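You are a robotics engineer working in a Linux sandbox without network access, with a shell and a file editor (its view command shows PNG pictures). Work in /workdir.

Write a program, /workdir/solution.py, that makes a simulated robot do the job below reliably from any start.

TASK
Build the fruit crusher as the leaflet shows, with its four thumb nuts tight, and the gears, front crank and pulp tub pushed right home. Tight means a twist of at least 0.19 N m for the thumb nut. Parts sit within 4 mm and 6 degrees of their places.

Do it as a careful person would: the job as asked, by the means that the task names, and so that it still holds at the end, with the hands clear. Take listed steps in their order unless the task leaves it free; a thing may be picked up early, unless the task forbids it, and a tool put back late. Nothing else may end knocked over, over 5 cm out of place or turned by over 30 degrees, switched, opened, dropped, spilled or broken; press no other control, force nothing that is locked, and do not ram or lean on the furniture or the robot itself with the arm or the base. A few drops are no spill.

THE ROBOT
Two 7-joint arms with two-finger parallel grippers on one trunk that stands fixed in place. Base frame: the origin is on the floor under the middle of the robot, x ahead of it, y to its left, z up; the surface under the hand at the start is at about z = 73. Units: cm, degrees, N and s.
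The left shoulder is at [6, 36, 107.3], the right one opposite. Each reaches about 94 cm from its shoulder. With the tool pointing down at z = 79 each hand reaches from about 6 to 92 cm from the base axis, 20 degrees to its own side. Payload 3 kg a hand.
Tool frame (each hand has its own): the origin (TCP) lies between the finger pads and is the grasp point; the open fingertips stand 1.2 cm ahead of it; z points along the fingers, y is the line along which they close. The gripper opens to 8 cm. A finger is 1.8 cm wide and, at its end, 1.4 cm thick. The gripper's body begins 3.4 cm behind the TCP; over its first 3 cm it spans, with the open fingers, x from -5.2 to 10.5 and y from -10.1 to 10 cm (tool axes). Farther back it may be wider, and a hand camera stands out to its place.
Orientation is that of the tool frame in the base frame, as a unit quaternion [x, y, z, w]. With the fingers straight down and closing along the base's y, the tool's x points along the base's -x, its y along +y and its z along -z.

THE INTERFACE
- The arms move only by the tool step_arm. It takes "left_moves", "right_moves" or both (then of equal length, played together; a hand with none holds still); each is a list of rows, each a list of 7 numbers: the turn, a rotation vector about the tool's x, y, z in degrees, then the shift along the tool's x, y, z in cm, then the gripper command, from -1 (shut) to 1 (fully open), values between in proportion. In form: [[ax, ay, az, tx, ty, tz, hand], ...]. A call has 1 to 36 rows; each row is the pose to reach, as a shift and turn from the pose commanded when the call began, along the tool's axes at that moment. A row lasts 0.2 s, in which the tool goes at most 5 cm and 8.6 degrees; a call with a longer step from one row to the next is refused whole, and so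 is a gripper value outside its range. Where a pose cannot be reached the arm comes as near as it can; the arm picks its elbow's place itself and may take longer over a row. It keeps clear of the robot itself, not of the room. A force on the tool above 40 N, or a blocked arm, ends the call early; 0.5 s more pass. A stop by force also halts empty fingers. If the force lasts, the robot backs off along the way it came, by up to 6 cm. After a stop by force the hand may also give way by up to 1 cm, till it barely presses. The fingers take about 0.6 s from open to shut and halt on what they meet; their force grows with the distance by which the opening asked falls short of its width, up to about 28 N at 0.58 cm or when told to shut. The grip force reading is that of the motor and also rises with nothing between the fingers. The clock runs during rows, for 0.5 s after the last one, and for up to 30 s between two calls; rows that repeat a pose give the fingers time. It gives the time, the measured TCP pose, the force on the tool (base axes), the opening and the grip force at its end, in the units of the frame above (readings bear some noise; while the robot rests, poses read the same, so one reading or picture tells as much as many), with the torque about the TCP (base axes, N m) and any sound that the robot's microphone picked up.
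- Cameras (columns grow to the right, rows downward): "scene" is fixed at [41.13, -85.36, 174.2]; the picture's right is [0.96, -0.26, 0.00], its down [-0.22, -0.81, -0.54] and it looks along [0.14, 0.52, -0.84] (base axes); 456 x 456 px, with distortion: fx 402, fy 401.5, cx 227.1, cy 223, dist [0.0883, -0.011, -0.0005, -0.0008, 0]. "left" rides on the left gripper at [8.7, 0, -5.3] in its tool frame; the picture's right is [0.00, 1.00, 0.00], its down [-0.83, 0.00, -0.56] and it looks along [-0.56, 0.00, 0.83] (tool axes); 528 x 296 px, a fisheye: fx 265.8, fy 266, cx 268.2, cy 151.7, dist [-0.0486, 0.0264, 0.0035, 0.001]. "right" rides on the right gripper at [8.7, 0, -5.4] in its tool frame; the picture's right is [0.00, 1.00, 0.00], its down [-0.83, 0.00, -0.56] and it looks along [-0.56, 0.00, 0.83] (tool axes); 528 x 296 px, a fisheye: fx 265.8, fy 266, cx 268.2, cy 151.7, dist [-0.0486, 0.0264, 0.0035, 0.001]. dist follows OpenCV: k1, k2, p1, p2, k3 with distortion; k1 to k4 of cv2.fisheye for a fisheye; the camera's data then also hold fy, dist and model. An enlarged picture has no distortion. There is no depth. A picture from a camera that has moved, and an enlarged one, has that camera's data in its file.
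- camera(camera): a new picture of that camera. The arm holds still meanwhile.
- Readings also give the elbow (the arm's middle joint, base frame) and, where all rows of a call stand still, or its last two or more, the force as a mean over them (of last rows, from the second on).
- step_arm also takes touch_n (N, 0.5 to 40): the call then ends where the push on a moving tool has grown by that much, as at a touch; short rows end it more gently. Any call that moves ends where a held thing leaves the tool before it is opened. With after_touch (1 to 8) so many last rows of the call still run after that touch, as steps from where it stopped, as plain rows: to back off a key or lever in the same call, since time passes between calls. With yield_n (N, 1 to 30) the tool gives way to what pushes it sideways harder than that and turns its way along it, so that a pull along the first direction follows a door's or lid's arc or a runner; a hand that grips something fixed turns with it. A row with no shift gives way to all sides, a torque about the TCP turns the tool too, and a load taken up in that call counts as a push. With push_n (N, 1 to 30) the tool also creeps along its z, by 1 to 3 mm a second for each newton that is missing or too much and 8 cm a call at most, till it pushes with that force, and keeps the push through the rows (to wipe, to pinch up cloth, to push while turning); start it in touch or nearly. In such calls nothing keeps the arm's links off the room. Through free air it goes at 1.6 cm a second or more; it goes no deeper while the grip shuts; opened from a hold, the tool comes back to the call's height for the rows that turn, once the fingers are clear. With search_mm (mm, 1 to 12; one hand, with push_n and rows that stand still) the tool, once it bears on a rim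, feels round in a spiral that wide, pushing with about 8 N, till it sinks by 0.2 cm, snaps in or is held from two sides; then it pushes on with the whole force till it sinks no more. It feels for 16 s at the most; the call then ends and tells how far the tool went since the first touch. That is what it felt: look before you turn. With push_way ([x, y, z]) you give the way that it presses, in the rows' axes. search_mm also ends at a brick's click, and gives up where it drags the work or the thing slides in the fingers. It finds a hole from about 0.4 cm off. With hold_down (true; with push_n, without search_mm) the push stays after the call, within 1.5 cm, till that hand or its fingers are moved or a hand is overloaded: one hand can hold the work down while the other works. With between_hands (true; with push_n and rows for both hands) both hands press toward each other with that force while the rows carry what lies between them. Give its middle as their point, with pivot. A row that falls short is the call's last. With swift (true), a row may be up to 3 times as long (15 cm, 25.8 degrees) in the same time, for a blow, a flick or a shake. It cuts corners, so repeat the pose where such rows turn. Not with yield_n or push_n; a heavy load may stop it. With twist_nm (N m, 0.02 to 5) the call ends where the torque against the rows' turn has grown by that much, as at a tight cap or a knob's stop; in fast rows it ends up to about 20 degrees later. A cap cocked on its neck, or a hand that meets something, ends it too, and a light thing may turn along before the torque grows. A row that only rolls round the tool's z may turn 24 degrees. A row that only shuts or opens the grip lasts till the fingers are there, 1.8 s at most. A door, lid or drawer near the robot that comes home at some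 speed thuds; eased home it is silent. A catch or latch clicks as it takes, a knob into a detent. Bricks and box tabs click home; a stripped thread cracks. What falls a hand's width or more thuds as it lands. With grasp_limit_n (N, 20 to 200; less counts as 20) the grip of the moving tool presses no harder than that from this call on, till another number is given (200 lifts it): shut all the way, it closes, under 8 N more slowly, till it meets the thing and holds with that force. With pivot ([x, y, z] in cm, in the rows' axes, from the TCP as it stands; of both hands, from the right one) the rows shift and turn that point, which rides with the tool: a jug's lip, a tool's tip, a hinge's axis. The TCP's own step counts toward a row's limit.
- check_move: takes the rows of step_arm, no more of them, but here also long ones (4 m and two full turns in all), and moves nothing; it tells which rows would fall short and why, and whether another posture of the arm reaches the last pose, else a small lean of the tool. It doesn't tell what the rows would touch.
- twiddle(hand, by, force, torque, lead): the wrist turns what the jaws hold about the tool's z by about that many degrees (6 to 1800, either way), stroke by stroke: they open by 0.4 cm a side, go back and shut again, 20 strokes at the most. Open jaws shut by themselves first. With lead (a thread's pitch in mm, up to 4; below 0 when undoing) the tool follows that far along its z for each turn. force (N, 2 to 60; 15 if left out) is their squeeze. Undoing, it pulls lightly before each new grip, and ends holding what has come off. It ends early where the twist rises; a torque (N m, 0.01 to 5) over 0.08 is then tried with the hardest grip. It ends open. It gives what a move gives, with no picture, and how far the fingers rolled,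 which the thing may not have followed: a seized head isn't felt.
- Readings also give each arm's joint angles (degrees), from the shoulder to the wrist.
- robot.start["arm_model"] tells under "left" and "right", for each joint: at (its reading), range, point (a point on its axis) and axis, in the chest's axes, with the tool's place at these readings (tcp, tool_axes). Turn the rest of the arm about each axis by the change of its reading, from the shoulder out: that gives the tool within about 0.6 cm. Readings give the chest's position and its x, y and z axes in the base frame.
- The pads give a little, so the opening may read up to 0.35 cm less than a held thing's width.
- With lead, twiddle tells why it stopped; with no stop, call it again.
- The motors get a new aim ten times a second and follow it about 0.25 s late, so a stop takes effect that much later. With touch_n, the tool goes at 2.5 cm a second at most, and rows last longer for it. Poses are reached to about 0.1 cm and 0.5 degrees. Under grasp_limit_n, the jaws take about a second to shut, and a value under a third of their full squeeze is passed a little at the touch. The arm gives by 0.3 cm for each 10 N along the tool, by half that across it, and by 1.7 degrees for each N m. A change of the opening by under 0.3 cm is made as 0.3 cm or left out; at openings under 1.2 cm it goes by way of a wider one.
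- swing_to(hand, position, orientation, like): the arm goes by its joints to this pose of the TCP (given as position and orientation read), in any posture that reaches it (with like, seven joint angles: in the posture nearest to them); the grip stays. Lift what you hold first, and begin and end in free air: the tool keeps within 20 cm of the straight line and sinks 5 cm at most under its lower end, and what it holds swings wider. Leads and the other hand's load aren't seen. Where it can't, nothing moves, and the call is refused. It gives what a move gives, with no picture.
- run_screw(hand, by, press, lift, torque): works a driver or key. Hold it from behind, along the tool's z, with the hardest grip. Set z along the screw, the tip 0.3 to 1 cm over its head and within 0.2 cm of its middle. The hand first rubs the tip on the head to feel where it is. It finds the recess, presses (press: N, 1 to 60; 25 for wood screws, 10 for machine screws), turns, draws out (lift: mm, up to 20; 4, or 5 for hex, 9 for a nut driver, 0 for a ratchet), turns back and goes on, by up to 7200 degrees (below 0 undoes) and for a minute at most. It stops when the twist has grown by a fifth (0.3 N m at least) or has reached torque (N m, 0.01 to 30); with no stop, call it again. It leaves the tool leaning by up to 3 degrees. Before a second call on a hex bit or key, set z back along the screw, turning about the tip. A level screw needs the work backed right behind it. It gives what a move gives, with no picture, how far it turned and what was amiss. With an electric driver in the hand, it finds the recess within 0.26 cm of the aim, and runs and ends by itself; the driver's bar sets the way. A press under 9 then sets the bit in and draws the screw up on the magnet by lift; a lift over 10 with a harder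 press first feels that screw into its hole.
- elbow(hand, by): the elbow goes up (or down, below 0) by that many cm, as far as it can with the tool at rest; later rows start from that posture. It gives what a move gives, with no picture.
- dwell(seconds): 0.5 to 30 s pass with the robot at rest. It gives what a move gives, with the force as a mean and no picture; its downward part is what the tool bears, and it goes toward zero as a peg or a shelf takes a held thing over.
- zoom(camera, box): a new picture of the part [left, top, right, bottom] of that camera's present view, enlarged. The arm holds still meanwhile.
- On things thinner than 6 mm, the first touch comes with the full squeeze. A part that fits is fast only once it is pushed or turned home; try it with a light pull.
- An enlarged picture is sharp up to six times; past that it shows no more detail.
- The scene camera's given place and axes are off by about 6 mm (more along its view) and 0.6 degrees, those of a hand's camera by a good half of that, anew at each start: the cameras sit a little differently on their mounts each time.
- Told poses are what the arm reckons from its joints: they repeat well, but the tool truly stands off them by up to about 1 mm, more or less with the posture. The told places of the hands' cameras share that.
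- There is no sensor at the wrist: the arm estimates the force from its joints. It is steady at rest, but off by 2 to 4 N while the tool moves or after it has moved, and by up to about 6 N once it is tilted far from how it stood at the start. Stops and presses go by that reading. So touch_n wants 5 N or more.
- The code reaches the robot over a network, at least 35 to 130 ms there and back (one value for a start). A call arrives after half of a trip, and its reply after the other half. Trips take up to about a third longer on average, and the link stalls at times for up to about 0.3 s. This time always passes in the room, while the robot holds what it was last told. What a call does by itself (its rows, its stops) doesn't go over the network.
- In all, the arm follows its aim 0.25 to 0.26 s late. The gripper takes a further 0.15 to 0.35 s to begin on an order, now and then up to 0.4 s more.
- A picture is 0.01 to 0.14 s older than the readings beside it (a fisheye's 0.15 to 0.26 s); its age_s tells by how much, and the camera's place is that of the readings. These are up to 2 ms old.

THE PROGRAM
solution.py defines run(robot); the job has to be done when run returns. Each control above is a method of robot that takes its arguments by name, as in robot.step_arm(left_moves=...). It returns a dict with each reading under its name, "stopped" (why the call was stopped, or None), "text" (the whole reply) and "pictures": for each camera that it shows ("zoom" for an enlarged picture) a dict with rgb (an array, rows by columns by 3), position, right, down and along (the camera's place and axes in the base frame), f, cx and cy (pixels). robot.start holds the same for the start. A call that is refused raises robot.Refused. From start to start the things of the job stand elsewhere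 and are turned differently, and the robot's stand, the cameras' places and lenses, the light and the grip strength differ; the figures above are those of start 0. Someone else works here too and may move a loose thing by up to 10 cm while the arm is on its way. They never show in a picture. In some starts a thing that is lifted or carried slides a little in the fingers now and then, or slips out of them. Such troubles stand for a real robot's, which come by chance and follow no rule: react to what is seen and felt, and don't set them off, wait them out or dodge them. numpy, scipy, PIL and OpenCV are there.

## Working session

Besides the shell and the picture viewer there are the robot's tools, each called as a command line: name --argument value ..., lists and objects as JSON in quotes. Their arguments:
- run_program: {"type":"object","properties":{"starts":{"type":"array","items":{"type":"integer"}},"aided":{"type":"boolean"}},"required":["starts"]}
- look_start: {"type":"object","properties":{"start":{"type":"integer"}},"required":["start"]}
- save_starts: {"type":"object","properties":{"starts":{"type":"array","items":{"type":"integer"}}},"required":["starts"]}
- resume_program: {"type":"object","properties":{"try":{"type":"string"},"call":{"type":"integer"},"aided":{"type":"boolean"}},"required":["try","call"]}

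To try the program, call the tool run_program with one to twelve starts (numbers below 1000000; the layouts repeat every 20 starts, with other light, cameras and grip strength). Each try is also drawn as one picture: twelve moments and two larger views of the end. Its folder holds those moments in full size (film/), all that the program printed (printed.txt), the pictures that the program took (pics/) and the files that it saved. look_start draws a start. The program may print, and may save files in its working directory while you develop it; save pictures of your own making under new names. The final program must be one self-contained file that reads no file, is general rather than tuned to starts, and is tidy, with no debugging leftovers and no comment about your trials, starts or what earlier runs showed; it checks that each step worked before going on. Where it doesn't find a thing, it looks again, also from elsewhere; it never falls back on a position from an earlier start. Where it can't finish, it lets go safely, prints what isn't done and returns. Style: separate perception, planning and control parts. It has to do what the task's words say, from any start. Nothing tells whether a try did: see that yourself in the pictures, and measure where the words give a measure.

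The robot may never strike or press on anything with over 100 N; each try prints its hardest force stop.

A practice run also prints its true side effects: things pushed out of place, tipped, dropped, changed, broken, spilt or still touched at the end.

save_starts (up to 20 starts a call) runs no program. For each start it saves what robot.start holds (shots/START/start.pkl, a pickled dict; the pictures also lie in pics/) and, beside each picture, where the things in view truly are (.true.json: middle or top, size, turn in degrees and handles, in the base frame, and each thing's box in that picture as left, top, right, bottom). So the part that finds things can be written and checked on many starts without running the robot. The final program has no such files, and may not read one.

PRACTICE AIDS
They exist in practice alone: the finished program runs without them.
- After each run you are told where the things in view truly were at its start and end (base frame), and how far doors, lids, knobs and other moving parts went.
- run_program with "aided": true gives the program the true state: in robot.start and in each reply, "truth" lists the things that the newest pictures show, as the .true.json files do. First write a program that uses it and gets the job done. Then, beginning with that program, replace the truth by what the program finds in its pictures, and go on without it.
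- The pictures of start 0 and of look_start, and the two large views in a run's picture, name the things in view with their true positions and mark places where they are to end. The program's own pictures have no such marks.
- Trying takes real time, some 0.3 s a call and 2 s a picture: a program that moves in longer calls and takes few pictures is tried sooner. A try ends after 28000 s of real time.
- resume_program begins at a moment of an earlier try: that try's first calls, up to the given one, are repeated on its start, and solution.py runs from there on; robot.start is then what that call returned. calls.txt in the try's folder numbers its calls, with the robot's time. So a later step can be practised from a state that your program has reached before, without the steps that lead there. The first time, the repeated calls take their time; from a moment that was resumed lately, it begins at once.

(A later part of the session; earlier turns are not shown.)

```bash
cd /workdir && wc -l src/*.py && cat dev/build.sh dev/mk.sh dev/dry.sh && grep -n "def crossing" -A60 src/40_kin.py
```

```text
   192 src/10_geometry.py
   198 src/20_models.py
   164 src/30_view.py
   238 src/32_fit.py
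   158 src/34_scene.py
   205 src/40_kin.py
   505 src/42_plan.py
   149 src/50_control.py
   398 src/55_handle.py
   328 src/60_job.py
  2535 total
#!/bin/bash
# build.sh final            -> tidy solution.py
# build.sh [extra files]    -> dev build with hooks
cd /workdir
if [ "$1" = final ]; then cat src/*.py | grep -v '#D$' > solution.py
else cat src/*.py dev/hooks.py "$@" > solution.py; fi
python3 -m py_compile solution.py && wc -l solution.py
#!/bin/bash
# mk.sh LAST [run step]  -> dev build, optionally resuming at a step of a run
cd /workdir
if [ -n "$2" ]; then f=$(ls runs/$2*/state_$(printf %02d $3)_*.pkl | tail -1); echo "RESUME='$(base64 -w0 $f)'" > /tmp/cfg.py; echo $f; else echo "RESUME=None" > /tmp/cfg.py; fi
echo "LAST=$1" >> /tmp/cfg.py
dev/build.sh /tmp/cfg.py dev/x_run.py $EXTRA
#!/bin/bash
# dry.sh : dry run of all 20 layouts, flags only
cd /workdir
(python3 dev/fake.py 0 1 2 3 4 5 6 7 8 9 > /tmp/d1.txt 2>&1 & python3 dev/fake.py 10 11 12 13 14 15 16 17 18 19 > /tmp/d2.txt 2>&1; wait); cat /tmp/d1.txt /tmp/d2.txt | python3 -c "
import sys,re
for l in sys.stdin:
    w=re.split(r' (?=[a-z]{3}:)',l.strip()); print(w[0],*[x for x in w[1:] if '[' in x or 'FAIL' in x],end=' | ')"
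155:def crossing(kinematics, joints, start, goal, movers, obstacles, low, margin=2.5):
156-    """Poses that lead up and, as the joints go, across to a goal, no higher than obstacles demand.
157-
158-    `movers` gives the hand's bodies, with its load, at a tool pose.
159-    A `low` crossing rises only shortly before each obstacle and, if it is short, goes straight.
160-    """
161-    final = kinematics.solve([goal])[0][0]
162-    count = 2 + int(max(gap(start, goal)[0] / 2.5, np.abs(final - joints)[3:].max() / 10))
163-    swing = kinematics.forward(np.linspace(joints, final, count))[0]
164-    first, last = twist_between(swing[0], start), twist_between(swing[-1], goal)
165-    across = np.array(list(map(nudged, swing, np.linspace(first, last, count))))
166-    straight = across.copy()
167-    straight[:, :3, 3] = np.linspace(start[:3, 3], goal[:3, 3], count)
168-    across[:, 2, 3] = straight[:, 2, 3]
169-    if low and gap(start, goal)[0] < 20 and kinematics.solve(straight)[1].min() > 2:
170-        across = straight
171-
172-    def raised(pose, height):
173-        return shift(z=max(0, height - pose[2, 3])) @ pose
174-
175-    heights, height = [], min(start[2, 3], goal[2, 3])
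176-    for pose in across:
177-        while obstacles.clearance(movers(raised(pose, height)), margin) < margin:
178-            height = max(height, pose[2, 3]) + 1
179-        heights.append(height)
180-    return list(map(raised, across, heights[2:] * low + [height] * count))
181-
182-
183-def route(arm, goal, movers, obstacles, low):
184-    """Poses that lead to a goal, with a detour where the arm would graze the other one."""
185-    def room(poses):
186-        return kinematics.shoulder_room(kinematics.solve(poses)[0])
187-
188-    kinematics, ends = arm.kinematics, [arm.tool, goal]
189-    direct = crossing(kinematics, arm.joints, *ends, movers, obstacles, low) + [goal]
190-    least = min(0, *room(ends) - 0.3)
191-    if room(direct).min() > least:
192-        return direct
193-    for ahead, aside in ((5, 0), (0, 7), (7, 7), (12, 0), (0, 15), (12, 15)):
194-        away = shift(ahead, aside * np.sign(kinematics.shoulder[1]))
195-        stops = [away @ end for end, space in zip(ends, room(ends)) if space < 20] + [goal]
196-        joints, spare = kinematics.solve(stops)
197-        path = []
198-        for posture, start, end in zip([arm.joints, *joints], [arm.tool, *stops], stops):
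199-            margin = np.clip(max(gap(start, end)) / 12, 0.6, 2.5)
200-            path += crossing(kinematics, posture, start, end, movers, obstacles, low, margin)
201-        if spare.min() > 0 and room(path).min() > least:
202-            note('detour', ahead, aside)  #D
203-            return path + [goal]
204-    note('detour', 'none', room(direct).min())  #D
205-    return direct
```

```bash
cd /workdir && cat src/55_handle.py
```

```text
class Handler:
    """Looks at, picks up, carries and lines up things, with one arm at a time."""

    def __init__(self, robot):
        self.robot = robot
        self.left, self.right = Arm(robot, "left"), Arm(robot, "right")
        self.arm = self.left
        self.scene = Scene()
        self.planner = Planner(self.scene, [self.right, self.left])
        self.frames = {}
        self.headroom = 27
        self.load = self.grip = self.grasp = self.origin = None
        self.last_seen = []

    # ---- Moving ----

    def obstacles(self):
        return Obstacles(self.scene.level + self.headroom, self.scene.bodies(self.load))

    def movers(self, tool):
        held = [(self.load.shape, tool @ self.grasp)] if self.load else []
        return hand_bodies(tool, self.arm.opening) + held

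    def travel(self, goal):
        """Goes over all things to a pose. A load is carried low, and lowered by feel."""
        arm = self.arm
        path = route(arm, goal, self.movers, self.obstacles(), low=bool(self.load))
        if self.load:
            arm.follow(path[:-1], 0.6, 3)
            arm.close_in(goal, 14)
        else:
            arm.follow(path)
        if abs(arm.joints[2]) > 30:
            arm.raise_elbow()

    def park(self):
        side = 1 if self.arm is self.left else -1
        self.travel(hold(self.arm.kinematics.shoulder + [14, side * 40, 4], side * 60))
        if self.arm.flipped or abs(self.arm.joints[2]) > 40:
            self.arm.unwind()

    def use(self, arm):
        if arm is not self.arm or arm.flipped:
            self.park()
            self.arm = arm
            if arm in self.frames:
                self.scene.move_frame(self.frames[arm])

    def use_near(self, point):
        """Changes arms if the point is too far for the one in use."""
        def distance(arm):
            return np.linalg.norm((point - arm.kinematics.shoulder)[:2])

        self.use(self.arm if distance(self.arm) < 72 else min(self.frames, key=distance))

    # ---- Looking ----

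    def look(self, target, distance, radius, yaw=None, lean=30):
        """A view of a ball about the target, or None if the arm can't get there."""
        yaw = self.arm.kinematics.bearing(target) if yaw is None else yaw
        for pose in viewpoints(self.arm, self.obstacles(), target, distance, yaw, lean):
            self.travel(pose)
            return self.arm.picture(target, radius)
        return None

    def find_frame(self):
        self.use(self.right)
        for spot in ((58, -15), (58, 15), (58, -45)):
            wide = self.look([*spot, TABLE_Z], 50, 50, yaw=0, lean=20)
            for patch in wide.patches("green")[:2] if wide else ():
                view = self.look(wide.on_level(patch, TABLE_Z + 8), 40, 21, yaw=0)
                found = self.scene.sightings([view], Finder("frame"), 1) if view else []
                for pose, _ in found:
                    self.scene.add("frame", pose @ turn(Z, 180 * (pose[0, 0] < 0)))
                    return
        raise Setback("the frame is nowhere to be seen")

    def calibrate_camera(self):
        arm = self.arm
        target = apply(self.scene.frame, [0, 0, 10])
        bearing = arm.kinematics.bearing(target)
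        side = 1 if arm is self.right else -1
        views = [self.look(target, 32, 15, bearing + side * swing, 10) for swing in (-70, 40, 150)]
        pads = []
        for opening in (6.5, 2.0):
            arm.set_jaws(opening)
            pads.append(arm.picture(apply(arm.tool, PAD_MIDDLE * Z), opening / 2 + 2.4))
        arm.set_jaws(8)
        arm.correction, self.frames[arm] = calibrate([v for v in views if v], pads, self.scene.frame)
        note('calibrated', arm.side, arm.correction, to_twist(self.frames[arm]))  #D
        self.scene.move_frame(self.frames[arm])
        self.scene.level = np.mean([frame[2, 3] for frame in self.frames.values()])

    def overhead(self, target, swing=0):
        """A wide view from above, or None."""
        self.arm.jaws = 8
        yaw = self.arm.kinematics.bearing(target) + swing
        return self.look([*target[:2], self.scene.level], 47, 26, yaw)

    def sweep(self, swing=0):
        """Views of the arm's own half of the table."""
        for spot in STATIONS[self.arm.side]:
            yield self.overhead(apply(self.scene.frame, [*spot, 0]), swing)

    def views_of(self, target, radius):
        """A view from where the hand is and then, as more are wanted, from other sides."""
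        yield self.arm.picture(target, radius)
        for swing in (50, -50):
            yaw = self.arm.kinematics.bearing(target) + swing
            if view := self.look(target, max(24, 2.5 * radius), radius, yaw, 20):
                yield view

    def survey(self):
        if not self.scene.things:
            self.find_frame()
        views = []
        for arm in (self.right, self.left):
            self.use(arm)
            self.calibrate_camera()
            views += filter(None, self.sweep())
        self.scene.take_stock(views)
        self.seek()
        self.headroom = 6.5

    def lose(self, thing):
        self.scene.things.remove(thing)
        self.last_seen.append(thing.middle)

    def search_views(self):
        """Views of the places where things were lost, then of the whole table."""
        while self.last_seen:
            place = self.last_seen.pop()
            self.use_near(place)
            for swing in (0, 70, -70):
                yield self.overhead(place, swing)
        for swing in (0, 70):
            for arm in sorted(self.frames, key=lambda arm: arm is not self.arm):
                self.use(arm)
                yield from self.sweep(swing)

    def examine(self, kind, place):
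        """Looks closely, from above and from two sides, at what may be a missing thing."""
        self.use_near(place)
        radius = SHAPES[kind].radius + 3.5
        bearing = self.arm.kinematics.bearing(place)
        views = [self.look(place, max(26, 2.2 * radius), radius, bearing + swing, lean)
                 for swing, lean in ((0, 34), (60, 5), (-60, 5))]
        if any(views):
            self.scene.make_out(list(filter(None, views)), kind)

    def seek(self):
        """Looks for the things that the scene lacks, and checks on those that they may have knocked."""
        scene, views = self.scene, filter(None, self.search_views())
        checked, leads, examined = [], [], collections.defaultdict(list)

        def follow_up(least):
            for rating, kind, place in sorted(leads, key=lambda lead: -lead[0]):
                if (rating > least and kind in scene.missing() and len(examined[kind]) < 16
                        and all(np.linalg.norm((place - other)[:2]) > 3 for other in examined[kind])):
                    examined[kind].append(place)
                    self.examine(kind, place)

        while scene.missing() and (view := next(views, None)):
            for thing in scene.loose(*PINCHES):
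                in_full_view = view.exposure(thing.shape, thing.pose, scene.bodies(thing)) > 0.8
                if in_full_view and thing not in checked:
                    checked.append(thing)
                    self.locate(thing, view)
            leads += [(rating, kind, apply(pose, SHAPES[kind].middle)) for kind in scene.missing()
                      for pose, rating in scene.likenesses(view, kind) if scene.has_room(kind, pose)]
            follow_up(0.5)
        follow_up(0)
        if missing := scene.missing():
            raise Missing(f"no {' and no '.join(missing)} can be found")

    def locate(self, thing, view=None):
        """Measures a loose thing from close by. Tells whether it is still there."""
        view = view or self.arm.picture(thing.middle, thing.shape.radius + 1.5)
        swivel = min(4, np.degrees(0.2 / thing.shape.radius))
        slack = [0.25, 0.25, 0.06, 0.2, 3 if thing.kind in ("roller", "gear") else 0.2, swivel]
        pivot = shift(*thing.middle) @ turn(Z, heading(thing.pose[:3, 1]) - 90)
        pose, rating = search([view], thing.shape, thing.pose, slack, self.scene.bodies(thing), pivot)
        note('locate', thing.kind, twist_between(thing.pose, pose), rating)  #D
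        show(view, [(thing.shape, pose)], self.scene.bodies(thing), f'locate {rating:.2f}')  #D
        thing.pose = pose
        if rating < SURE:
            self.lose(thing)
        return rating >= SURE

    def measure_frame(self, view, *without):
        """Takes the frame's pose from a view, so that the arm's own errors drop out."""
        scene = self.scene
        scene.move_frame(self.frames[self.arm])
        pivot = shift(*self.arm.tool[:3, 3])
        pose, rating = search([view], SHAPES["frame"], scene.frame, [0.07] * 3 + [0.1] * 3,
                              scene.bodies(scene.things[0], *without), pivot)
        note('frame', twist_between(pivot, pose @ inverse(scene.frame) @ pivot), rating)  #D
        if rating > 0.35:
            scene.move_frame(pose)

    def measure_load(self, view):
        """Takes from a view how the load sits between the pads. A crank's hub can roll there."""
        tool, load = self.arm.tool, self.load
        pivot = tool @ shift(z=PAD_MIDDLE)
        give = np.array([1, 1, 1, 8, 1, 0.2] if load.kind == "crank" else 1)
        pose, rating = max((search([view], load.shape, tool @ self.grasp, give * slack,
                                   self.scene.bodies(load), pivot) for slack in (SNUG, SLIPPED)),
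                           key=lambda result: result[1])
        note('load', load.kind, to_twist(inverse(tool) @ pose @ self.grip.pose), rating)  #D
        show(view, [(load.shape, pose)], [], f'load {rating:.2f}')  #D
        if rating < SURE:
            raise Setback(f"the {load.kind} doesn't sit in the hand as it should")
        load.pose, self.grasp = pose, inverse(tool) @ pose

    def inspect(self, thing, slack, is_right=lambda place: True):
        """Measures a thing on the frame, and tells whether its place there is right.

        If it seems not to be, it is looked at from other sides too.
        """
        seen = False
        for widening, view in enumerate(self.views_of(thing.middle, thing.shape.radius + 3), 1):
            self.measure_frame(view)
            others = self.scene.bodies(thing)
            pose, rating = search([view], thing.shape, thing.pose, np.multiply(slack, widening),
                                  others, thing.pose)
            note('inspect', thing.kind, to_twist(inverse(self.scene.frame) @ pose), rating)  #D
            show(view, [(thing.shape, pose), others[0]], others[1:], f'inspect {rating:.2f}')  #D
            if rating > SURE:
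                thing.pose, seen = pose, True
                if is_right(inverse(self.scene.frame) @ pose):
                    return True
        if not seen:
            self.lose(thing)
            raise Setback(f"the {thing.kind} is not on the frame")
        return False

    # ---- Handling ----

    def pick(self, move):
        thing, grip = move.thing, move.grip
        self.use(move.arm)
        arm = self.arm
        arm.jaws = grip.width + SPARE_OPENING
        self.travel(thing.pose @ move.symmetry @ grip.pose @ shift(z=-HOVER))
        if not self.locate(thing):
            raise Setback(f"the {thing.kind} is not where it was")
        tool = thing.pose @ move.symmetry @ grip.pose
        arm.follow([tool @ shift(z=-4)], 0.5)
        arm.close_in(tool)
        arm.set_jaws(0)
        if not -0.5 < arm.opening - grip.width < 0.3:
            arm.set_jaws(max(arm.opening, grip.width) + 0.8)
            self.withdraw()
            self.locate(thing)
            raise Setback(f"the jaws missed the {thing.kind}")
        if thing.kind in SMALL_PARTS:  # A hard squeeze would flick these away, should they slip.
            arm.set_jaws(arm.opening - 0.22)
        self.load, self.grip, self.grasp = thing, grip, inverse(grip.pose)
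        self.origin = arm.tool @ self.grasp
        arm.follow([pose @ grip.pose for pose in way_out(thing.kind, grip, self.origin)], 0.25)
        between = (apply(arm.tool @ self.grasp, thing.shape.middle) + arm.tool[:3, 3]) / 2
        self.measure_load(arm.picture(between, thing.shape.radius + 1))

    def let_go(self, spare=0.8):
        """Opens the jaws and draws the hand back. Returns what it held."""
        thing, self.load = self.load, None
        thing.pose = self.arm.tool @ self.grasp
        self.arm.set_jaws(self.grip.width + spare)
        self.withdraw()
        return thing

    def withdraw(self):
        """Draws the empty hand back along its fingers, as far as there is room."""
        arm = self.arm
        obstacles = Obstacles(self.scene.level, self.scene.bodies())
        poses = [arm.tool @ shift(z=-back) for back in (HOVER, 6, 4.5, 3)]
        roomy = [pose for pose, room in zip(poses, leeway(arm, obstacles, poses))
                 if room > 0 and obstacles.clearance(self.movers(pose)[2:], 0.3) >= 0.3]
        arm.follow(roomy[:1] or poses[-1:], 0.3)

    def set_down(self, goal):
        """Lowers the load onto the table through these poses. If turned over, it is sought anew."""
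        tools = [pose @ inverse(self.grasp) for pose in goal]
        self.travel(tools[0])
        self.arm.creep(tools[1:], 2.0)
        if (self.arm.tool - tools[-1])[2, 3] > 0.6:
            self.arm.missed.append(tools[-1])
            raise Setback(f"there is no room to set the {self.load.kind} down")
        thing = self.let_go()
        thing.pose, thing.bore_known = goal[-1], False
        turned_over = goal[-1][2, :3] @ self.origin[2, :3] < 0.9
        (self.lose if turned_over else self.locate)(thing)

    def carrying_to(self, place):
        """The tool pose that has the load at a place given in the frame's axes."""
        return self.scene.frame @ place @ inverse(self.grasp)

    def line_up(self, place, focus, radius):
        """Brings the load to a place on the frame by looking at both in one view."""
        if gap(self.arm.tool, self.carrying_to(place))[0] > 1:
            self.scene.move_frame(self.frames[self.arm])
            self.travel(self.carrying_to(shift(z=1.5) @ place))
        for tolerance in (0.25, 0.25, 0.35, 0.5, 0.5):
            view = self.arm.picture(apply(self.scene.frame, focus), radius)
            self.measure_load(view)
            self.measure_frame(view)
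            show(view, [(self.load.shape, self.load.pose), self.scene.bodies()[0]], self.scene.bodies(self.load)[1:], 'line up')  #D
            goal = self.carrying_to(place)
            distance, angle = gap(self.arm.tool, goal)
            note('line up', twist_between(self.arm.tool, goal))  #D
            if max(distance, angle / 6) < tolerance:
                return
            self.arm.creep([goal], 2.0)
        raise Setback(f"the {self.load.kind} can't be lined up")

    def slide(self, *places, speed=0.8, touch=9):
        """Eases the load through places on the frame. Returns how far off the last one it ends."""
        self.arm.creep([self.carrying_to(place) for place in places], speed, touch)
        note('slide', to_twist(inverse(self.scene.frame @ places[-1]) @ self.arm.tool @ self.grasp), self.arm.stopped)  #D
        return (inverse(self.scene.frame) @ self.arm.tool @ self.grasp - places[-1])[:3, 3]

    def ease_in(self, entry, way, run_up, depth, focus, radius, force=9):
        """Slides the load `depth` past the place where it begins to engage, feeling round a snag."""
        def along(distance, aside=np.zeros(3)):
            return shift(*distance * way + aside) @ entry

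        across = np.eye(3)[way == 0]
        for reach in (0, 0.12, 0.22):
            self.line_up(along(-run_up), focus, radius)
            for aside in ring(reach, 0, 6 if reach else 1, 150 * reach)[:, :2] @ across:
                self.slide(along(-0.3, aside), speed=1.2)
                if self.slide(along(0.55, aside), speed=0.5) @ way > -0.25:
                    rest = self.slide(along(depth, aside / 2), speed=11 / force, touch=force)
                    if rest @ way > -0.2 - force / 60:
                        return
                self.slide(along(-0.3, aside), speed=1.5, touch=25)
            self.slide(along(-run_up), speed=1.5, touch=25)
        raise Setback(f"the {self.load.kind} won't go in")

    def begin(self, stroke):
        """Brings the empty hand down to the start of a stroke. Returns the stroke's other poses."""
        if stroke is None:
            raise Setback("the hand can't get at the part")
        self.use(stroke.arm)
        self.arm.jaws = stroke.opening
        above, *poses = (self.scene.frame @ pose for pose in stroke.path)
        self.travel(above)
        self.arm.close_in(poses[0])
        return poses

    def pinch(self, stroke):
        """Shuts the jaws on a thing at the start of a stroke, and opens them at its end."""
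        onward = self.begin(stroke)[1:]
        self.arm.set_jaws(0)
        if onward:
            self.arm.creep(onward, 2.0, 14)
        self.arm.set_jaws(stroke.opening)
        self.withdraw()

    def shove(self, stroke, force=0):
        """Pushes along a stroke; with a force, on past its end until that force is met.

        Returns how far short of the end it stopped, and whether a force stopped it.
        """
        start, end = self.begin(stroke)
        arm, way = self.arm, unit((end - start)[:3, 3])
        if force:
            arm.creep([shift(*-0.3 * way) @ end], 1.5, 8)
            met = not arm.creep([shift(*1.8 * way) @ end], 0.45, force)
        else:
            met = not arm.creep([end], 1.5, 15)
        short = (end - arm.tool)[:3, 3] @ way
        note('shoved', short, arm.force, met)  #D
        arm.play([shift(*-back * way) @ arm.tool for back in (0.4, 0.8)])
        self.withdraw()
        return short, met

    def recover(self):
        """Gets the hand empty and clear after a setback."""
        arm, load = self.arm, self.load
        arm.read(self.robot.dwell(seconds=1))
        if load:
            arm.set_jaws(0)
        if load and arm.opening < max(0.05, self.grip.width - 0.9):
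            load.pose, self.load = arm.tool @ self.grasp, None
            self.lose(load)
        if self.obstacles().clearance(self.movers(arm.tool)) < 2:
            arm.creep([shift(z=4) @ arm.tool], 2.5, 25)
        if self.load:
            grip = self.grip._replace(pose=inverse(self.grasp))
            try:
                self.set_down(self.planner.put_away(load, arm, grip, self.origin))
            except Setback:
                if not (self.load and arm.stopped):
                    raise
                self.lose(self.let_go())
```

```bash
cd /workdir && cat src/60_job.py && cat src/50_control.py
```

```text
# ======================================================================================
# The job
# ======================================================================================

ATTEMPTS, SEARCHES = 6, 2
NUT_TORQUE, NUT_PITCH_MM, PRESS_FORCE = 0.34, 1.5, 30
ROUND_NUT = 3.85  # The opening at which the jaws pass round a nut's head.
MESH = -15  # The gears mesh where the rolls of the two shafts add up to this.
AT_SHAFT_END = [tilted(90, -25), tilted(90, -35), tilted(270, 25), tilted(270, 35)]


def on_shaft(end, y=0.0, roll=0.0):
    return shift(end * SHAFT_X, y, SHAFT_Z) @ turn(Y, roll)


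class Builder(Handler):
    """The leaflet's steps. Places are given in the frame's axes.

    Each step checks its own result, and can be begun again after a setback.
    """

    def fetch(self, kind, way_in):
        """Takes up a part so that it can go its way in; one that lies badly is shifted first."""
        for _ in range(8):
            self.seek()
            for thing in self.scene.loose(kind):
                if kind == "gear" and slant(kind, thing.pose) <= 45 and not thing.bore_known:
                    self.read_bore(thing)
            goal = [self.scene.frame @ place for place in way_in]
            action = self.planner.next_action(kind, goal)
            if action is None:
                for thing in self.scene.loose(kind):
                    self.lose(thing)
                raise Setback(f"no {kind} can be brought to its place")
            note('action', type(action).__name__, action.arm.side, kind, action.thing.middle, action.cost, 'direct' if getattr(action, 'goal', None) is goal else 'DETOUR')  #D
            if isinstance(action, Stroke):
                self.slide_part(action)
                continue
            self.pick(action)
            if action.goal is goal:
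                return
            self.set_down(action.goal)
        raise Setback(f"the {kind} can't be taken up the right way")

    def slide_part(self, stroke):
        """Draws a part between the fingers or pushes it. Only a bar is sure to go straight."""
        thing = stroke.thing
        start, end = (self.scene.frame @ pose for pose in stroke.path[1:])
        way = (end - start)[:3, 3]
        if 0 < stroke.opening < 8:
            self.pinch(stroke)
        else:
            way -= (0.4 + self.shove(stroke)[0]) * unit(way)
        thing.pose = shift(*way) @ thing.pose
        (self.locate if thing.kind == "bar" else self.lose)(thing)

    def leave_on_frame(self, place, spare=0.8):
        """Lets the load go, expecting it to settle at a place."""
        self.load.fitted = True
        thing = self.let_go(spare)
        thing.pose = self.scene.frame @ place
        return thing

    def confirm(self, thing, seat, slack, axis=Z):
        """Checks by eye that a part sits in its seat. One that doesn't counts as loose again."""
        def seated(place):
            tilt = np.degrees(np.linalg.norm(place[:3, :3] @ axis - axis))
            return gap(place, seat)[0] < 0.28 and tilt < 3

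        if not self.inspect(thing, slack, seated):
            thing.fitted = False
            raise Setback(f"the {thing.kind} doesn't sit right")

    def press_home(self, thing, home, face, way, attitudes, opening, slack, rearing=0):
        """Pushes a part with the fingertips on its `face` until it stops, and checks where that is."""
        rest = home - (inverse(self.scene.frame) @ thing.pose)[:3, 3]
        paths = pushes(home + face, way, max(rest @ way, 0) + 0.7, attitudes, rearing)
        short, stopped = self.shove(self.planner.stroke(thing, paths, opening), PRESS_FORCE)
        thing.pose = shift(*self.scene.frame[:3, :3] @ (rest - max(short, 0) * way)) @ thing.pose
        if not (self.inspect(thing, slack, lambda at: (home - at[:3, 3]) @ way < 0.2) and stopped):
            raise Setback(f"the {thing.kind} is not right home")

    # ---- Blocks, rollers and bars ----

    def fit_block(self, end, side):
        seat = shift(end * SHAFT_X, side * WALL_Y, NOTCH_FLOOR + 1.3)
        block = self.scene.fitted_at("block", seat)
        if block is None:
            self.fetch("block", [shift(z=4.5) @ seat, seat])
            self.ease_in(shift(z=2.6) @ seat, -Z, 0.8, 2.7, seat[:3, 3] + 2 * Z, 5)
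            block = self.leave_on_frame(seat)
        self.confirm(block, seat, [0.1, 0.1, 0.1, 1, 1, 1])

    def fit_roller(self, end):
        """The roller only just fits between the blocks. So its far end is rested on the far
        block, and its near end is swung down, dipped in and drawn to the near block."""
        def resting(tilt):
            return (shift(end * SHAFT_X, BODY_Y + 0.55, WALL_TOP + 0.05) @ turn(X, -tilt)
                    @ shift(0, -BODY_Y, 2.28))

        seat = on_shaft(end, 0, MESH / 2)
        roller = self.scene.fitted_at("roller", seat)
        if roller is None:
            hang = next((tilt for tilt in range(HANG, 30, -8)
                         if self.planner.reaches("roller", shift(z=6) @ resting(tilt + 5), seat)), 30)
            self.fetch("roller", [shift(z=4) @ resting(hang), resting(hang / 2), resting(-5), seat])
            self.line_up(shift(z=2.5) @ resting(hang), seat[:3, 3] + [0, -1, 2], 13)
            self.slide(shift(z=1) @ resting(hang - 10), resting(hang - 15), speed=1.5)
            self.slide(*map(resting, np.linspace(hang - 15, -5, 7)[1:]), speed=2, touch=15)
            drawn = shift(y=-0.8) @ resting(-5)
            y = drawn[1, 3] + self.slide(drawn, speed=0.5, touch=12)[1]
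            if self.slide(shift(0, y + 0.45, -0.05) @ seat, touch=15)[2] > 1.2:
                raise Setback("the roller won't go in")
            roller = self.leave_on_frame(seat)
        self.confirm(roller, seat, [0.1, 0.15, 0.2, 1.5, 4, 0.5], Y)

    def fit_bar(self, side):
        """The rollers leave the fingers no room, so the bar slides the last bit by itself."""
        seat = shift(0, side * WALL_Y, WALL_TOP + 0.5)
        bar = self.scene.fitted_at("bar", seat)
        if bar is None:
            self.fetch("bar", [shift(z=4.5) @ seat, shift(z=1.4) @ seat])
            entry = shift(z=STUD_TOP - WALL_TOP) @ seat
            depth = 1.9 - 0.3 * abs(self.grip.pose[0, 3])
            focus = apply(entry @ self.grip.pose, [4.5 + max(0, self.grasp[0, 3]), 0, 1])
            self.ease_in(entry, -Z, 0.8, depth, focus, 9)
            bar = self.leave_on_frame(seat)
        self.confirm(bar, seat, [0.1, 0.1, 0.2, 0.5, 1.5, 0.5])

    # ---- Nuts ----

    def start_nut(self, entry):
        """Sets a nut on its stud. The jaws stay shut on it."""
        self.fetch("nut", [shift(z=2.4) @ entry, entry])
        self.line_up(shift(z=0.9) @ entry, entry[:3, 3] - Z, 5)
        slip = to_twist(self.grasp @ self.grip.pose)
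        if abs(slip[0]) > 0.25 or abs(slip[2]) > 0.5 or abs(slip[4]) > 4:
            raise Setback("the nut sits askew in the fingers")
        self.slide(shift(z=0.3) @ entry)
        self.slide(shift(z=-1.4) @ entry, speed=0.4, touch=6)
        nut, self.load = self.load, None
        nut.fitted, nut.pose = True, self.arm.tool @ self.grasp
        return nut

    def fit_nut(self, end, side):
        seat = shift(end * STUD_X, side * WALL_Y, WALL_TOP + 2.6)
        nut = self.scene.fitted_at("nut", seat)
        if nut is None:
            nut = self.start_nut(shift(*seat[:2, 3], STUD_TOP + 1.6))
        else:
            place = shift(*seat[:2, 3], (inverse(self.scene.frame) @ nut.pose)[2, 3])
            grips = sorted(FITTING_GRIPS["nut"], key=lambda grip: grip.cost)
            paths = [[shift(z=5) @ place @ grip.pose, place @ grip.pose] for grip in grips]
            self.begin(self.planner.stroke(nut, paths, ROUND_NUT))
        drop = (nut.pose - self.scene.frame @ seat)[2, 3]
        tight = self.arm.screw(NUT_TORQUE, NUT_PITCH_MM, drop, ROUND_NUT)
        nut.pose = self.scene.frame @ seat
        self.withdraw()
        slack = [0.05, 0.05, 0.4, 0.5, 0.5, 0.1]
        if not (self.inspect(nut, slack, lambda at: gap(at, seat)[0] < 0.25) and tight):
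            raise Setback("the nut is not tight on its bar")

    # ---- Gears and crank ----

    def shaft_roll(self, end):
        """Measures how far the square of a shaft is turned about y."""
        self.use(self.right)
        view = self.look(apply(self.scene.frame, [end * SHAFT_X, -9.5, SHAFT_Z]), 19, 4, 60, -5)
        if view:
            place = self.scene.frame @ on_shaft(end, 0, MESH / 2)
            others = self.scene.bodies(self.scene.fitted_at("roller", on_shaft(end)))
            pose, rating = search([view], SHAFT, place, [0.1, 0.1, 0.1, 0.1, 20, 0.1], others, place)
            note('shaft', to_twist(inverse(place) @ pose) + [0, 0, 0, 0, MESH / 2, 0], rating)  #D
            show(view, [(SHAFT, pose)], others, f'shaft {rating:.2f}')  #D
            if rating > SURE:
                return wrap(to_twist(inverse(place) @ pose)[4], 90) + MESH / 2
        raise Setback("the shaft's square can't be made out")

    def turn_shaft(self, end, wanted, tolerance):
        """Brings a shaft near a roll by pinching its square. Returns the roll that it has."""
        for _ in range(3):
            roll = self.shaft_roll(end)
            if abs(roll - wanted) < tolerance:
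                return roll
            paths = [[shift(z=5) @ tool, tool] for yaw, lean in ((90, -18), (270, 18))
                     for tool in [on_shaft(end, -9.9, wanted) @ hold((0, 0, 0), yaw, lean)]]
            self.pinch(self.planner.stroke(self.scene.fitted_at("roller", on_shaft(end)), paths, 2))
            tolerance += 2
        raise Setback("the shaft won't stay as it is turned")

    def read_bore(self, gear):
        """Finds how a gear's square hole is turned, which its twelve teeth don't tell."""
        self.use_near(gear.middle)
        for tool in face_views(self.arm, self.obstacles(), gear)[:4]:
            self.travel(tool)
            view = self.arm.picture(gear.middle, 4.5)
            if not self.locate(gear, view):
                break
            others = self.scene.bodies(gear)
            poses = [gear.pose @ turn(Y, roll) for roll in (0, 30, 60)]
            ratings = [fit([view], BORE, pose, [0.04] * 3 + [0.1, 1, 0.1], others, pose)[1]
                       for pose in poses]
            note('bore', np.array(ratings))  #D
            show(view, [(BORE, poses[np.argmax(ratings)])], others, 'bore')  #D
            if max(ratings) > np.median(ratings) + 0.2:
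                gear.pose, gear.bore_known = poses[np.argmax(ratings)], True
                return
        raise Setback("the gear's hole can't be made out")

    def fit_gear(self, end):
        home, slack = on_shaft(end, SHOULDER_Y - 0.695), [0.05, 0.3, 0.05, 0.5, 4, 0.5]
        gear = self.scene.fitted_at("gear", home)
        if gear is None:
            mate = self.scene.fitted_at("gear", on_shaft(-end, SHOULDER_Y))
            roll = self.turn_shaft(end, MESH - self.shaft_roll(-end) if mate else MESH / 2, 5)
            entry = on_shaft(end, SHAFT_END_Y - 0.695, roll)
            self.fetch("gear", [shift(y=-0.9) @ entry, shift(y=1.75) @ entry])
            self.ease_in(entry, Y, 0.9, 1.75, [end * SHAFT_X, -9, SHAFT_Z], 6)
            gear = self.leave_on_frame(shift(y=1.75) @ entry, 0.5)
            self.inspect(gear, slack)
        self.press_home(gear, home[:3, 3], -0.695 * Y, Y, AT_SHAFT_END, 1.8, slack)

    def fit_crank(self):
        home, slack = on_shaft(-1, SHOULDER_Y - 1.39), [0.05, 0.3, 0.05, 0.5, 30, 0.5]
        crank = self.scene.fitted_at("crank", home)
        if crank is None:
            self.seek()
            flip = 180 * (self.scene.loose("crank")[0].pose[2, 2] < 0)
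            entry = on_shaft(-1, SHAFT_END_Y, self.turn_shaft(-1, MESH / 2, 9) + flip)
            self.fetch("crank", [shift(y=-1.1) @ entry, shift(y=1.7) @ entry])
            self.ease_in(entry, Y, 1.1, 1.85, apply(entry, [2, -0.6, 0]), 8, PRESS_FORCE)
            crank = self.leave_on_frame(on_shaft(-1, SHAFT_END_Y + 1.5, 80))
            self.inspect(crank, slack)
        self.press_home(crank, home[:3, 3], -2.9 * Y, Y, AT_SHAFT_END, 0, slack)

    def hang_crank(self):
        """Leads the crank's handle between the jaws until it hangs straight down."""
        crank, aim = self.scene.fitted_at("crank", on_shaft(-1)), 90
        for tolerance in (2, 2, 2.5, 3, 4):
            if crank is None:
                break
            roll = to_twist(inverse(self.scene.frame) @ crank.pose)[4]
            if abs(roll - 90) < tolerance:
                return
            aim += np.clip(90 - roll, -5, 5)
            handles = [apply(on_shaft(-1, SHOULDER_Y - 1.39, angle), [7, -6.2, 0])
                       for angle in np.linspace(roll, aim, 4)]
            paths = [[hold(point, yaw, lean) for point in (handles[0] + 4 * Z, *handles)]
                     for yaw, lean in ((90, -20), (270, 35), (270, 45))]
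            self.arm.creep(self.begin(self.planner.stroke(crank, paths, 3.4))[1:], 1.5)
            self.arm.set_jaws(2.2)
            self.arm.set_jaws(3.4)
            crank.pose = crank.pose @ turn(Y, 90 - roll)
            self.withdraw()
            self.inspect(crank, [0.05, 0.1, 0.05, 0.5, 6, 0.5])
        raise Setback("the crank doesn't hang straight down")

    # ---- Hopper and tub ----

    def fit_hopper(self):
        seat = shift(z=SEAT_TOP)
        hopper = self.scene.fitted_at("hopper", seat)
        if hopper is None:
            self.fetch("hopper", [shift(z=3.5) @ seat, seat])
            self.ease_in(shift(z=RIM_TOP), -Z, 1.3, 0.85, [0, 0, SEAT_TOP + 3], 14)
            hopper = self.leave_on_frame(seat)
        self.confirm(hopper, seat, [0.15, 0.15, 0.2, 1.5, 1.5, 1])

    def fit_tub(self):
        """The tub goes in nose down, which keeps the wrist off the robot's own shoulders."""
        home, rest = shift(0.2, 0, BOARD_TOP), shift(-8.4, 0, BOARD_TOP)
        tub = self.scene.fitted_at("tub", home)
        if tub is None:
            entry = shift(-10.8, 0, BOARD_TOP + 0.45) @ turn(Y, 12) @ shift(-6.4)
            self.fetch("tub", [shift(-1.1, 0, 2) @ entry, shift(4.5) @ entry, rest])
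            self.ease_in(entry, X, 1.1, 4.5, [-13, 0, 5], 12)
            if self.slide(shift(z=0.45) @ rest, rest, speed=1.2)[0] < -0.5:
                raise Setback("the tub won't go in")
            tub = self.leave_on_frame(rest)
        attitudes = [turn(X, roll) @ tilted(0, -30) for roll in (0, 10, -10, 18, -18)]
        self.press_home(tub, home[:3, 3], np.array([-10, 0, 3.0]), X, attitudes, 0,
                        [0.3, 0.2, 0.05, 0.2, 0.2, 1.5], 2.2)

    # ---- The whole ----

    def steps(self):
        ends, sides = {1: "rear", -1: "front"}, {1: "left", -1: "right"}
        corners = {(end, side): f"{ends[end]} {sides[side]}" for side in SIGNS for end in SIGNS}
        return ([("finding the parts", self.survey)]
                + [(f"{name} bearing block", self.fit_block, *at) for at, name in corners.items()]
                + [(f"{name} roller", self.fit_roller, end) for end, name in ends.items()]
                + [(f"{name} keeper bar", self.fit_bar, side) for side, name in sides.items()]
                + [(f"{name} thumb nut", self.fit_nut, *at) for at, name in corners.items()]
                + [(f"{name} gear", self.fit_gear, end) for end, name in ends.items()]
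                + [("crank", self.fit_crank), ("crank straight down", self.hang_crank),
                   ("hopper", self.fit_hopper), ("pulp tub", self.fit_tub)])

    def attempt(self, name, step, *where):
        """Does a step, anew after each setback. Tells whether it is done."""
        troubles = []
        while len(troubles) < ATTEMPTS and troubles.count(Missing) < SEARCHES:
            try:
                if troubles:
                    self.recover()
                step(*where)
                return True
            except (Setback, self.robot.Refused) as trouble:
                print(f"{name}: {trouble}")
                troubles.append(type(trouble))
                note('SETBACK', name, trouble)  #D
        return False

    def stand_clear(self):
        if self.load:
            self.recover()
        self.park()


def run(robot):
    builder = Builder(robot)
    left_over = list(itertools.dropwhile(lambda step: builder.attempt(*step), builder.steps()))
    builder.attempt("standing clear", builder.stand_clear)
    if left_over:
        print("Not done:", ", ".join(step[0] for step in left_over))
    else:
        print("The fruit crusher is built.")


# ======================================================================================
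# Control
# ======================================================================================

class Setback(Exception):
    """A step went wrong in a way that another attempt may mend."""


class Missing(Setback):
    """A search of the whole table has not turned up a thing."""


class Arm:
    """One arm with its gripper and camera."""

    ROW_CM, ROW_DEGREES, ROWS_PER_CALL = 4.8, 8.2, 20

    def __init__(self, robot, side):
        self.robot, self.side = robot, side
        start = robot.start
        chest = from_axes(start["chest position"], start["chest axes"])
        self.kinematics = Kinematics(start["arm_model"][side], chest)
        self.read(start)
        self.lens = {key: start["pictures"][side][key] for key in ("f", "cx", "cy")}
        self.mount = inverse(self.tool) @ View(start["pictures"][side], self.tool, self.opening).told
        self.correction = np.zeros(6)
        self.jaws = min(8.0, self.opening)
        self.missed = []

    def read(self, reply):
        self.tool = shift(*reply[f"{self.side}_position"])
        self.tool[:3, :3] = Rotation.from_quat(reply[f"{self.side}_orientation"]).as_matrix()
        self.force = np.array(reply[f"{self.side}_force"], float)
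        self.opening = float(reply[f"{self.side}_gripper_width"])
        self.joints = np.array(reply[f"{self.side}_joint angles"], float)
        self.stopped = reply["stopped"] or ""
        # The shoulder has two sets of angles for each posture; the flipped one is near its limits.
        self.flipped = abs(self.joints[2]) > 90
        if self.flipped:
            self.joints[:3] = wrap(self.joints[:3] * [1, -1, 1] + [180, 0, 180])

    def play(self, poses, **options):
        """Runs one row for each pose."""
        rows = [[*np.roll(to_twist(inverse(self.tool) @ pose), 3).tolist(), self.jaws / 4 - 1]
                for pose in poses]
        self.read(self.robot.step_arm(**{f"{self.side}_moves": rows}, **options))
        if "left the tool" in self.stopped:
            raise Setback("the part slipped out of the fingers")

    def paced(self, waypoints, pace):
        """One pose a row along the waypoints, easing in and out; `pace` 1 is full speed."""
        points = [self.tool, *waypoints]
        legs = [max(np.divide(gap(a, b), (self.ROW_CM, self.ROW_DEGREES))) + 1e-6
                for a, b in zip(points, points[1:])]
        ends = np.cumsum(legs)
        count = int(np.ceil(ends[-1] / pace + 1.5))
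        steps = np.minimum(1, 0.4 * np.minimum(np.arange(count) + 1, count - np.arange(count)))
        poses = []
        for reached in np.cumsum(steps) / steps.sum() * ends[-1]:
            leg = min(np.searchsorted(ends, reached), len(legs) - 1)
            poses.append(blend(points[leg + 1], points[leg], (ends[leg] - reached) / legs[leg]))
        return poses

    def short_of(self, pose):
        """How far the tool is from a pose, four degrees counting as a cm."""
        return max(np.divide(gap(self.tool, pose), (1, 4)))

    def follow(self, waypoints, pace=1.0, tolerance=0.5):
        """Moves through free air."""
        poses = self.paced(waypoints, pace)
        parts = np.array_split(poses, -(-len(poses) // self.ROWS_PER_CALL))
        for part in parts:
            self.play(self.paced(part, pace) + [part[-1]])
            if not self.stopped and self.short_of(part[-1]) > 0.5:
                self.play(self.paced(part[-1:], pace)[:36])
            if self.stopped or self.short_of(part[-1]) > (tolerance if part is parts[-1] else 3):
                self.missed.append(poses[-1])
                raise Setback(f"the {self.side} arm fell short {self.stopped}")

    def creep(self, waypoints, speed=1.0, touch=10):
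        """Moves at `speed` cm/s until it meets `touch` newtons. Tells whether it got through."""
        poses = []
        for start, goal in zip([self.tool, *waypoints], waypoints):
            distance, angle = gap(start, goal)
            count = int(np.clip(np.ceil(max(distance, angle / 8) / (0.2 * speed)),
                                1, 36 // len(waypoints)))
            poses += [blend(start, goal, (k + 1) / count) for k in range(count)]
        self.play(poses, touch_n=touch)
        if not self.stopped and gap(self.tool, poses[-1])[0] > 0.25:
            self.play([self.tool @ inverse(poses[-1]) @ self.tool])
            return False
        return not self.stopped

    def close_in(self, pose, touch=10):
        """Goes the last bit to a pose among things."""
        if not self.creep([pose], 2.0, touch) and self.short_of(pose) > 0.25:
            self.missed.append(pose)
            raise Setback("something is in the hand's way")

    def set_jaws(self, opening):
        self.jaws = float(np.clip(opening, 0, 8))
        self.play([self.tool])

    def screw(self, torque, pitch_mm, drop, opening):
        """Runs the nut between the jaws down by `drop`. Tells whether it met the torque twice.

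        The hand drifts as it twiddles, so it is set back on the nut between the rounds.
        """
        top, sunk, met = self.tool[:3, 3], 0, 0
        for _ in range(8):
            reply = self.robot.twiddle(hand=self.side, by=540 if met else 1260, force=18,
                                       torque=torque, lead=pitch_mm)
            self.read(reply)
            self.jaws = opening
            met += "torque" in self.stopped
            if met == 2 or (self.stopped and "torque" not in self.stopped):
                break
            sunk = min(drop, sunk + reply["fingers rolled"] / 360 * pitch_mm / 10)
            self.creep([shift(*top - sunk * Z - self.tool[:3, 3]) @ self.tool], 2.0)
        self.set_jaws(opening)
        return met == 2

    def raise_elbow(self):
        self.read(self.robot.elbow(hand=self.side, by=30))

    def unwind(self):
        """Swings the joints back to their usual posture. The hand must be well in the clear."""
        self.read(self.robot.swing_to(
            hand=self.side, position=self.tool[:3, 3].tolist(),
            orientation=Rotation.from_matrix(self.tool[:3, :3]).as_quat().tolist(),
            like=self.kinematics.solve([self.tool])[0][0].tolist()))

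    def picture(self, point, radius):
        """An enlarged view of a ball about the point; its eye is reckoned from the tool's reading."""
        local = apply(inverse(self.tool @ self.mount), point)
        off_axis = np.arctan2(np.linalg.norm(local[:2]), local[2])
        column, row = unit(local[:2]) * off_axis * self.lens["f"] + [self.lens["cx"], self.lens["cy"]]
        half = np.clip(np.arctan2(radius, np.linalg.norm(local)) * self.lens["f"], 44, 205)
        column, row = np.clip(column, half + 1, 527 - half), np.clip(row, 9, 287)
        area = [float(v) for v in (column - half, row - 8, column + half, row + 8)]
        self.read(self.robot.dwell(seconds=0.5))
        reply = self.robot.zoom(camera=self.side, box=area)
        picture = dict(reply["pictures"]["zoom"], position=(self.tool @ self.mount)[:3, 3])
        view = View(picture, self.tool, self.opening)
        view.pose = view.corrected(self.correction)
        keep_view(self, view)  #D
        return view
```

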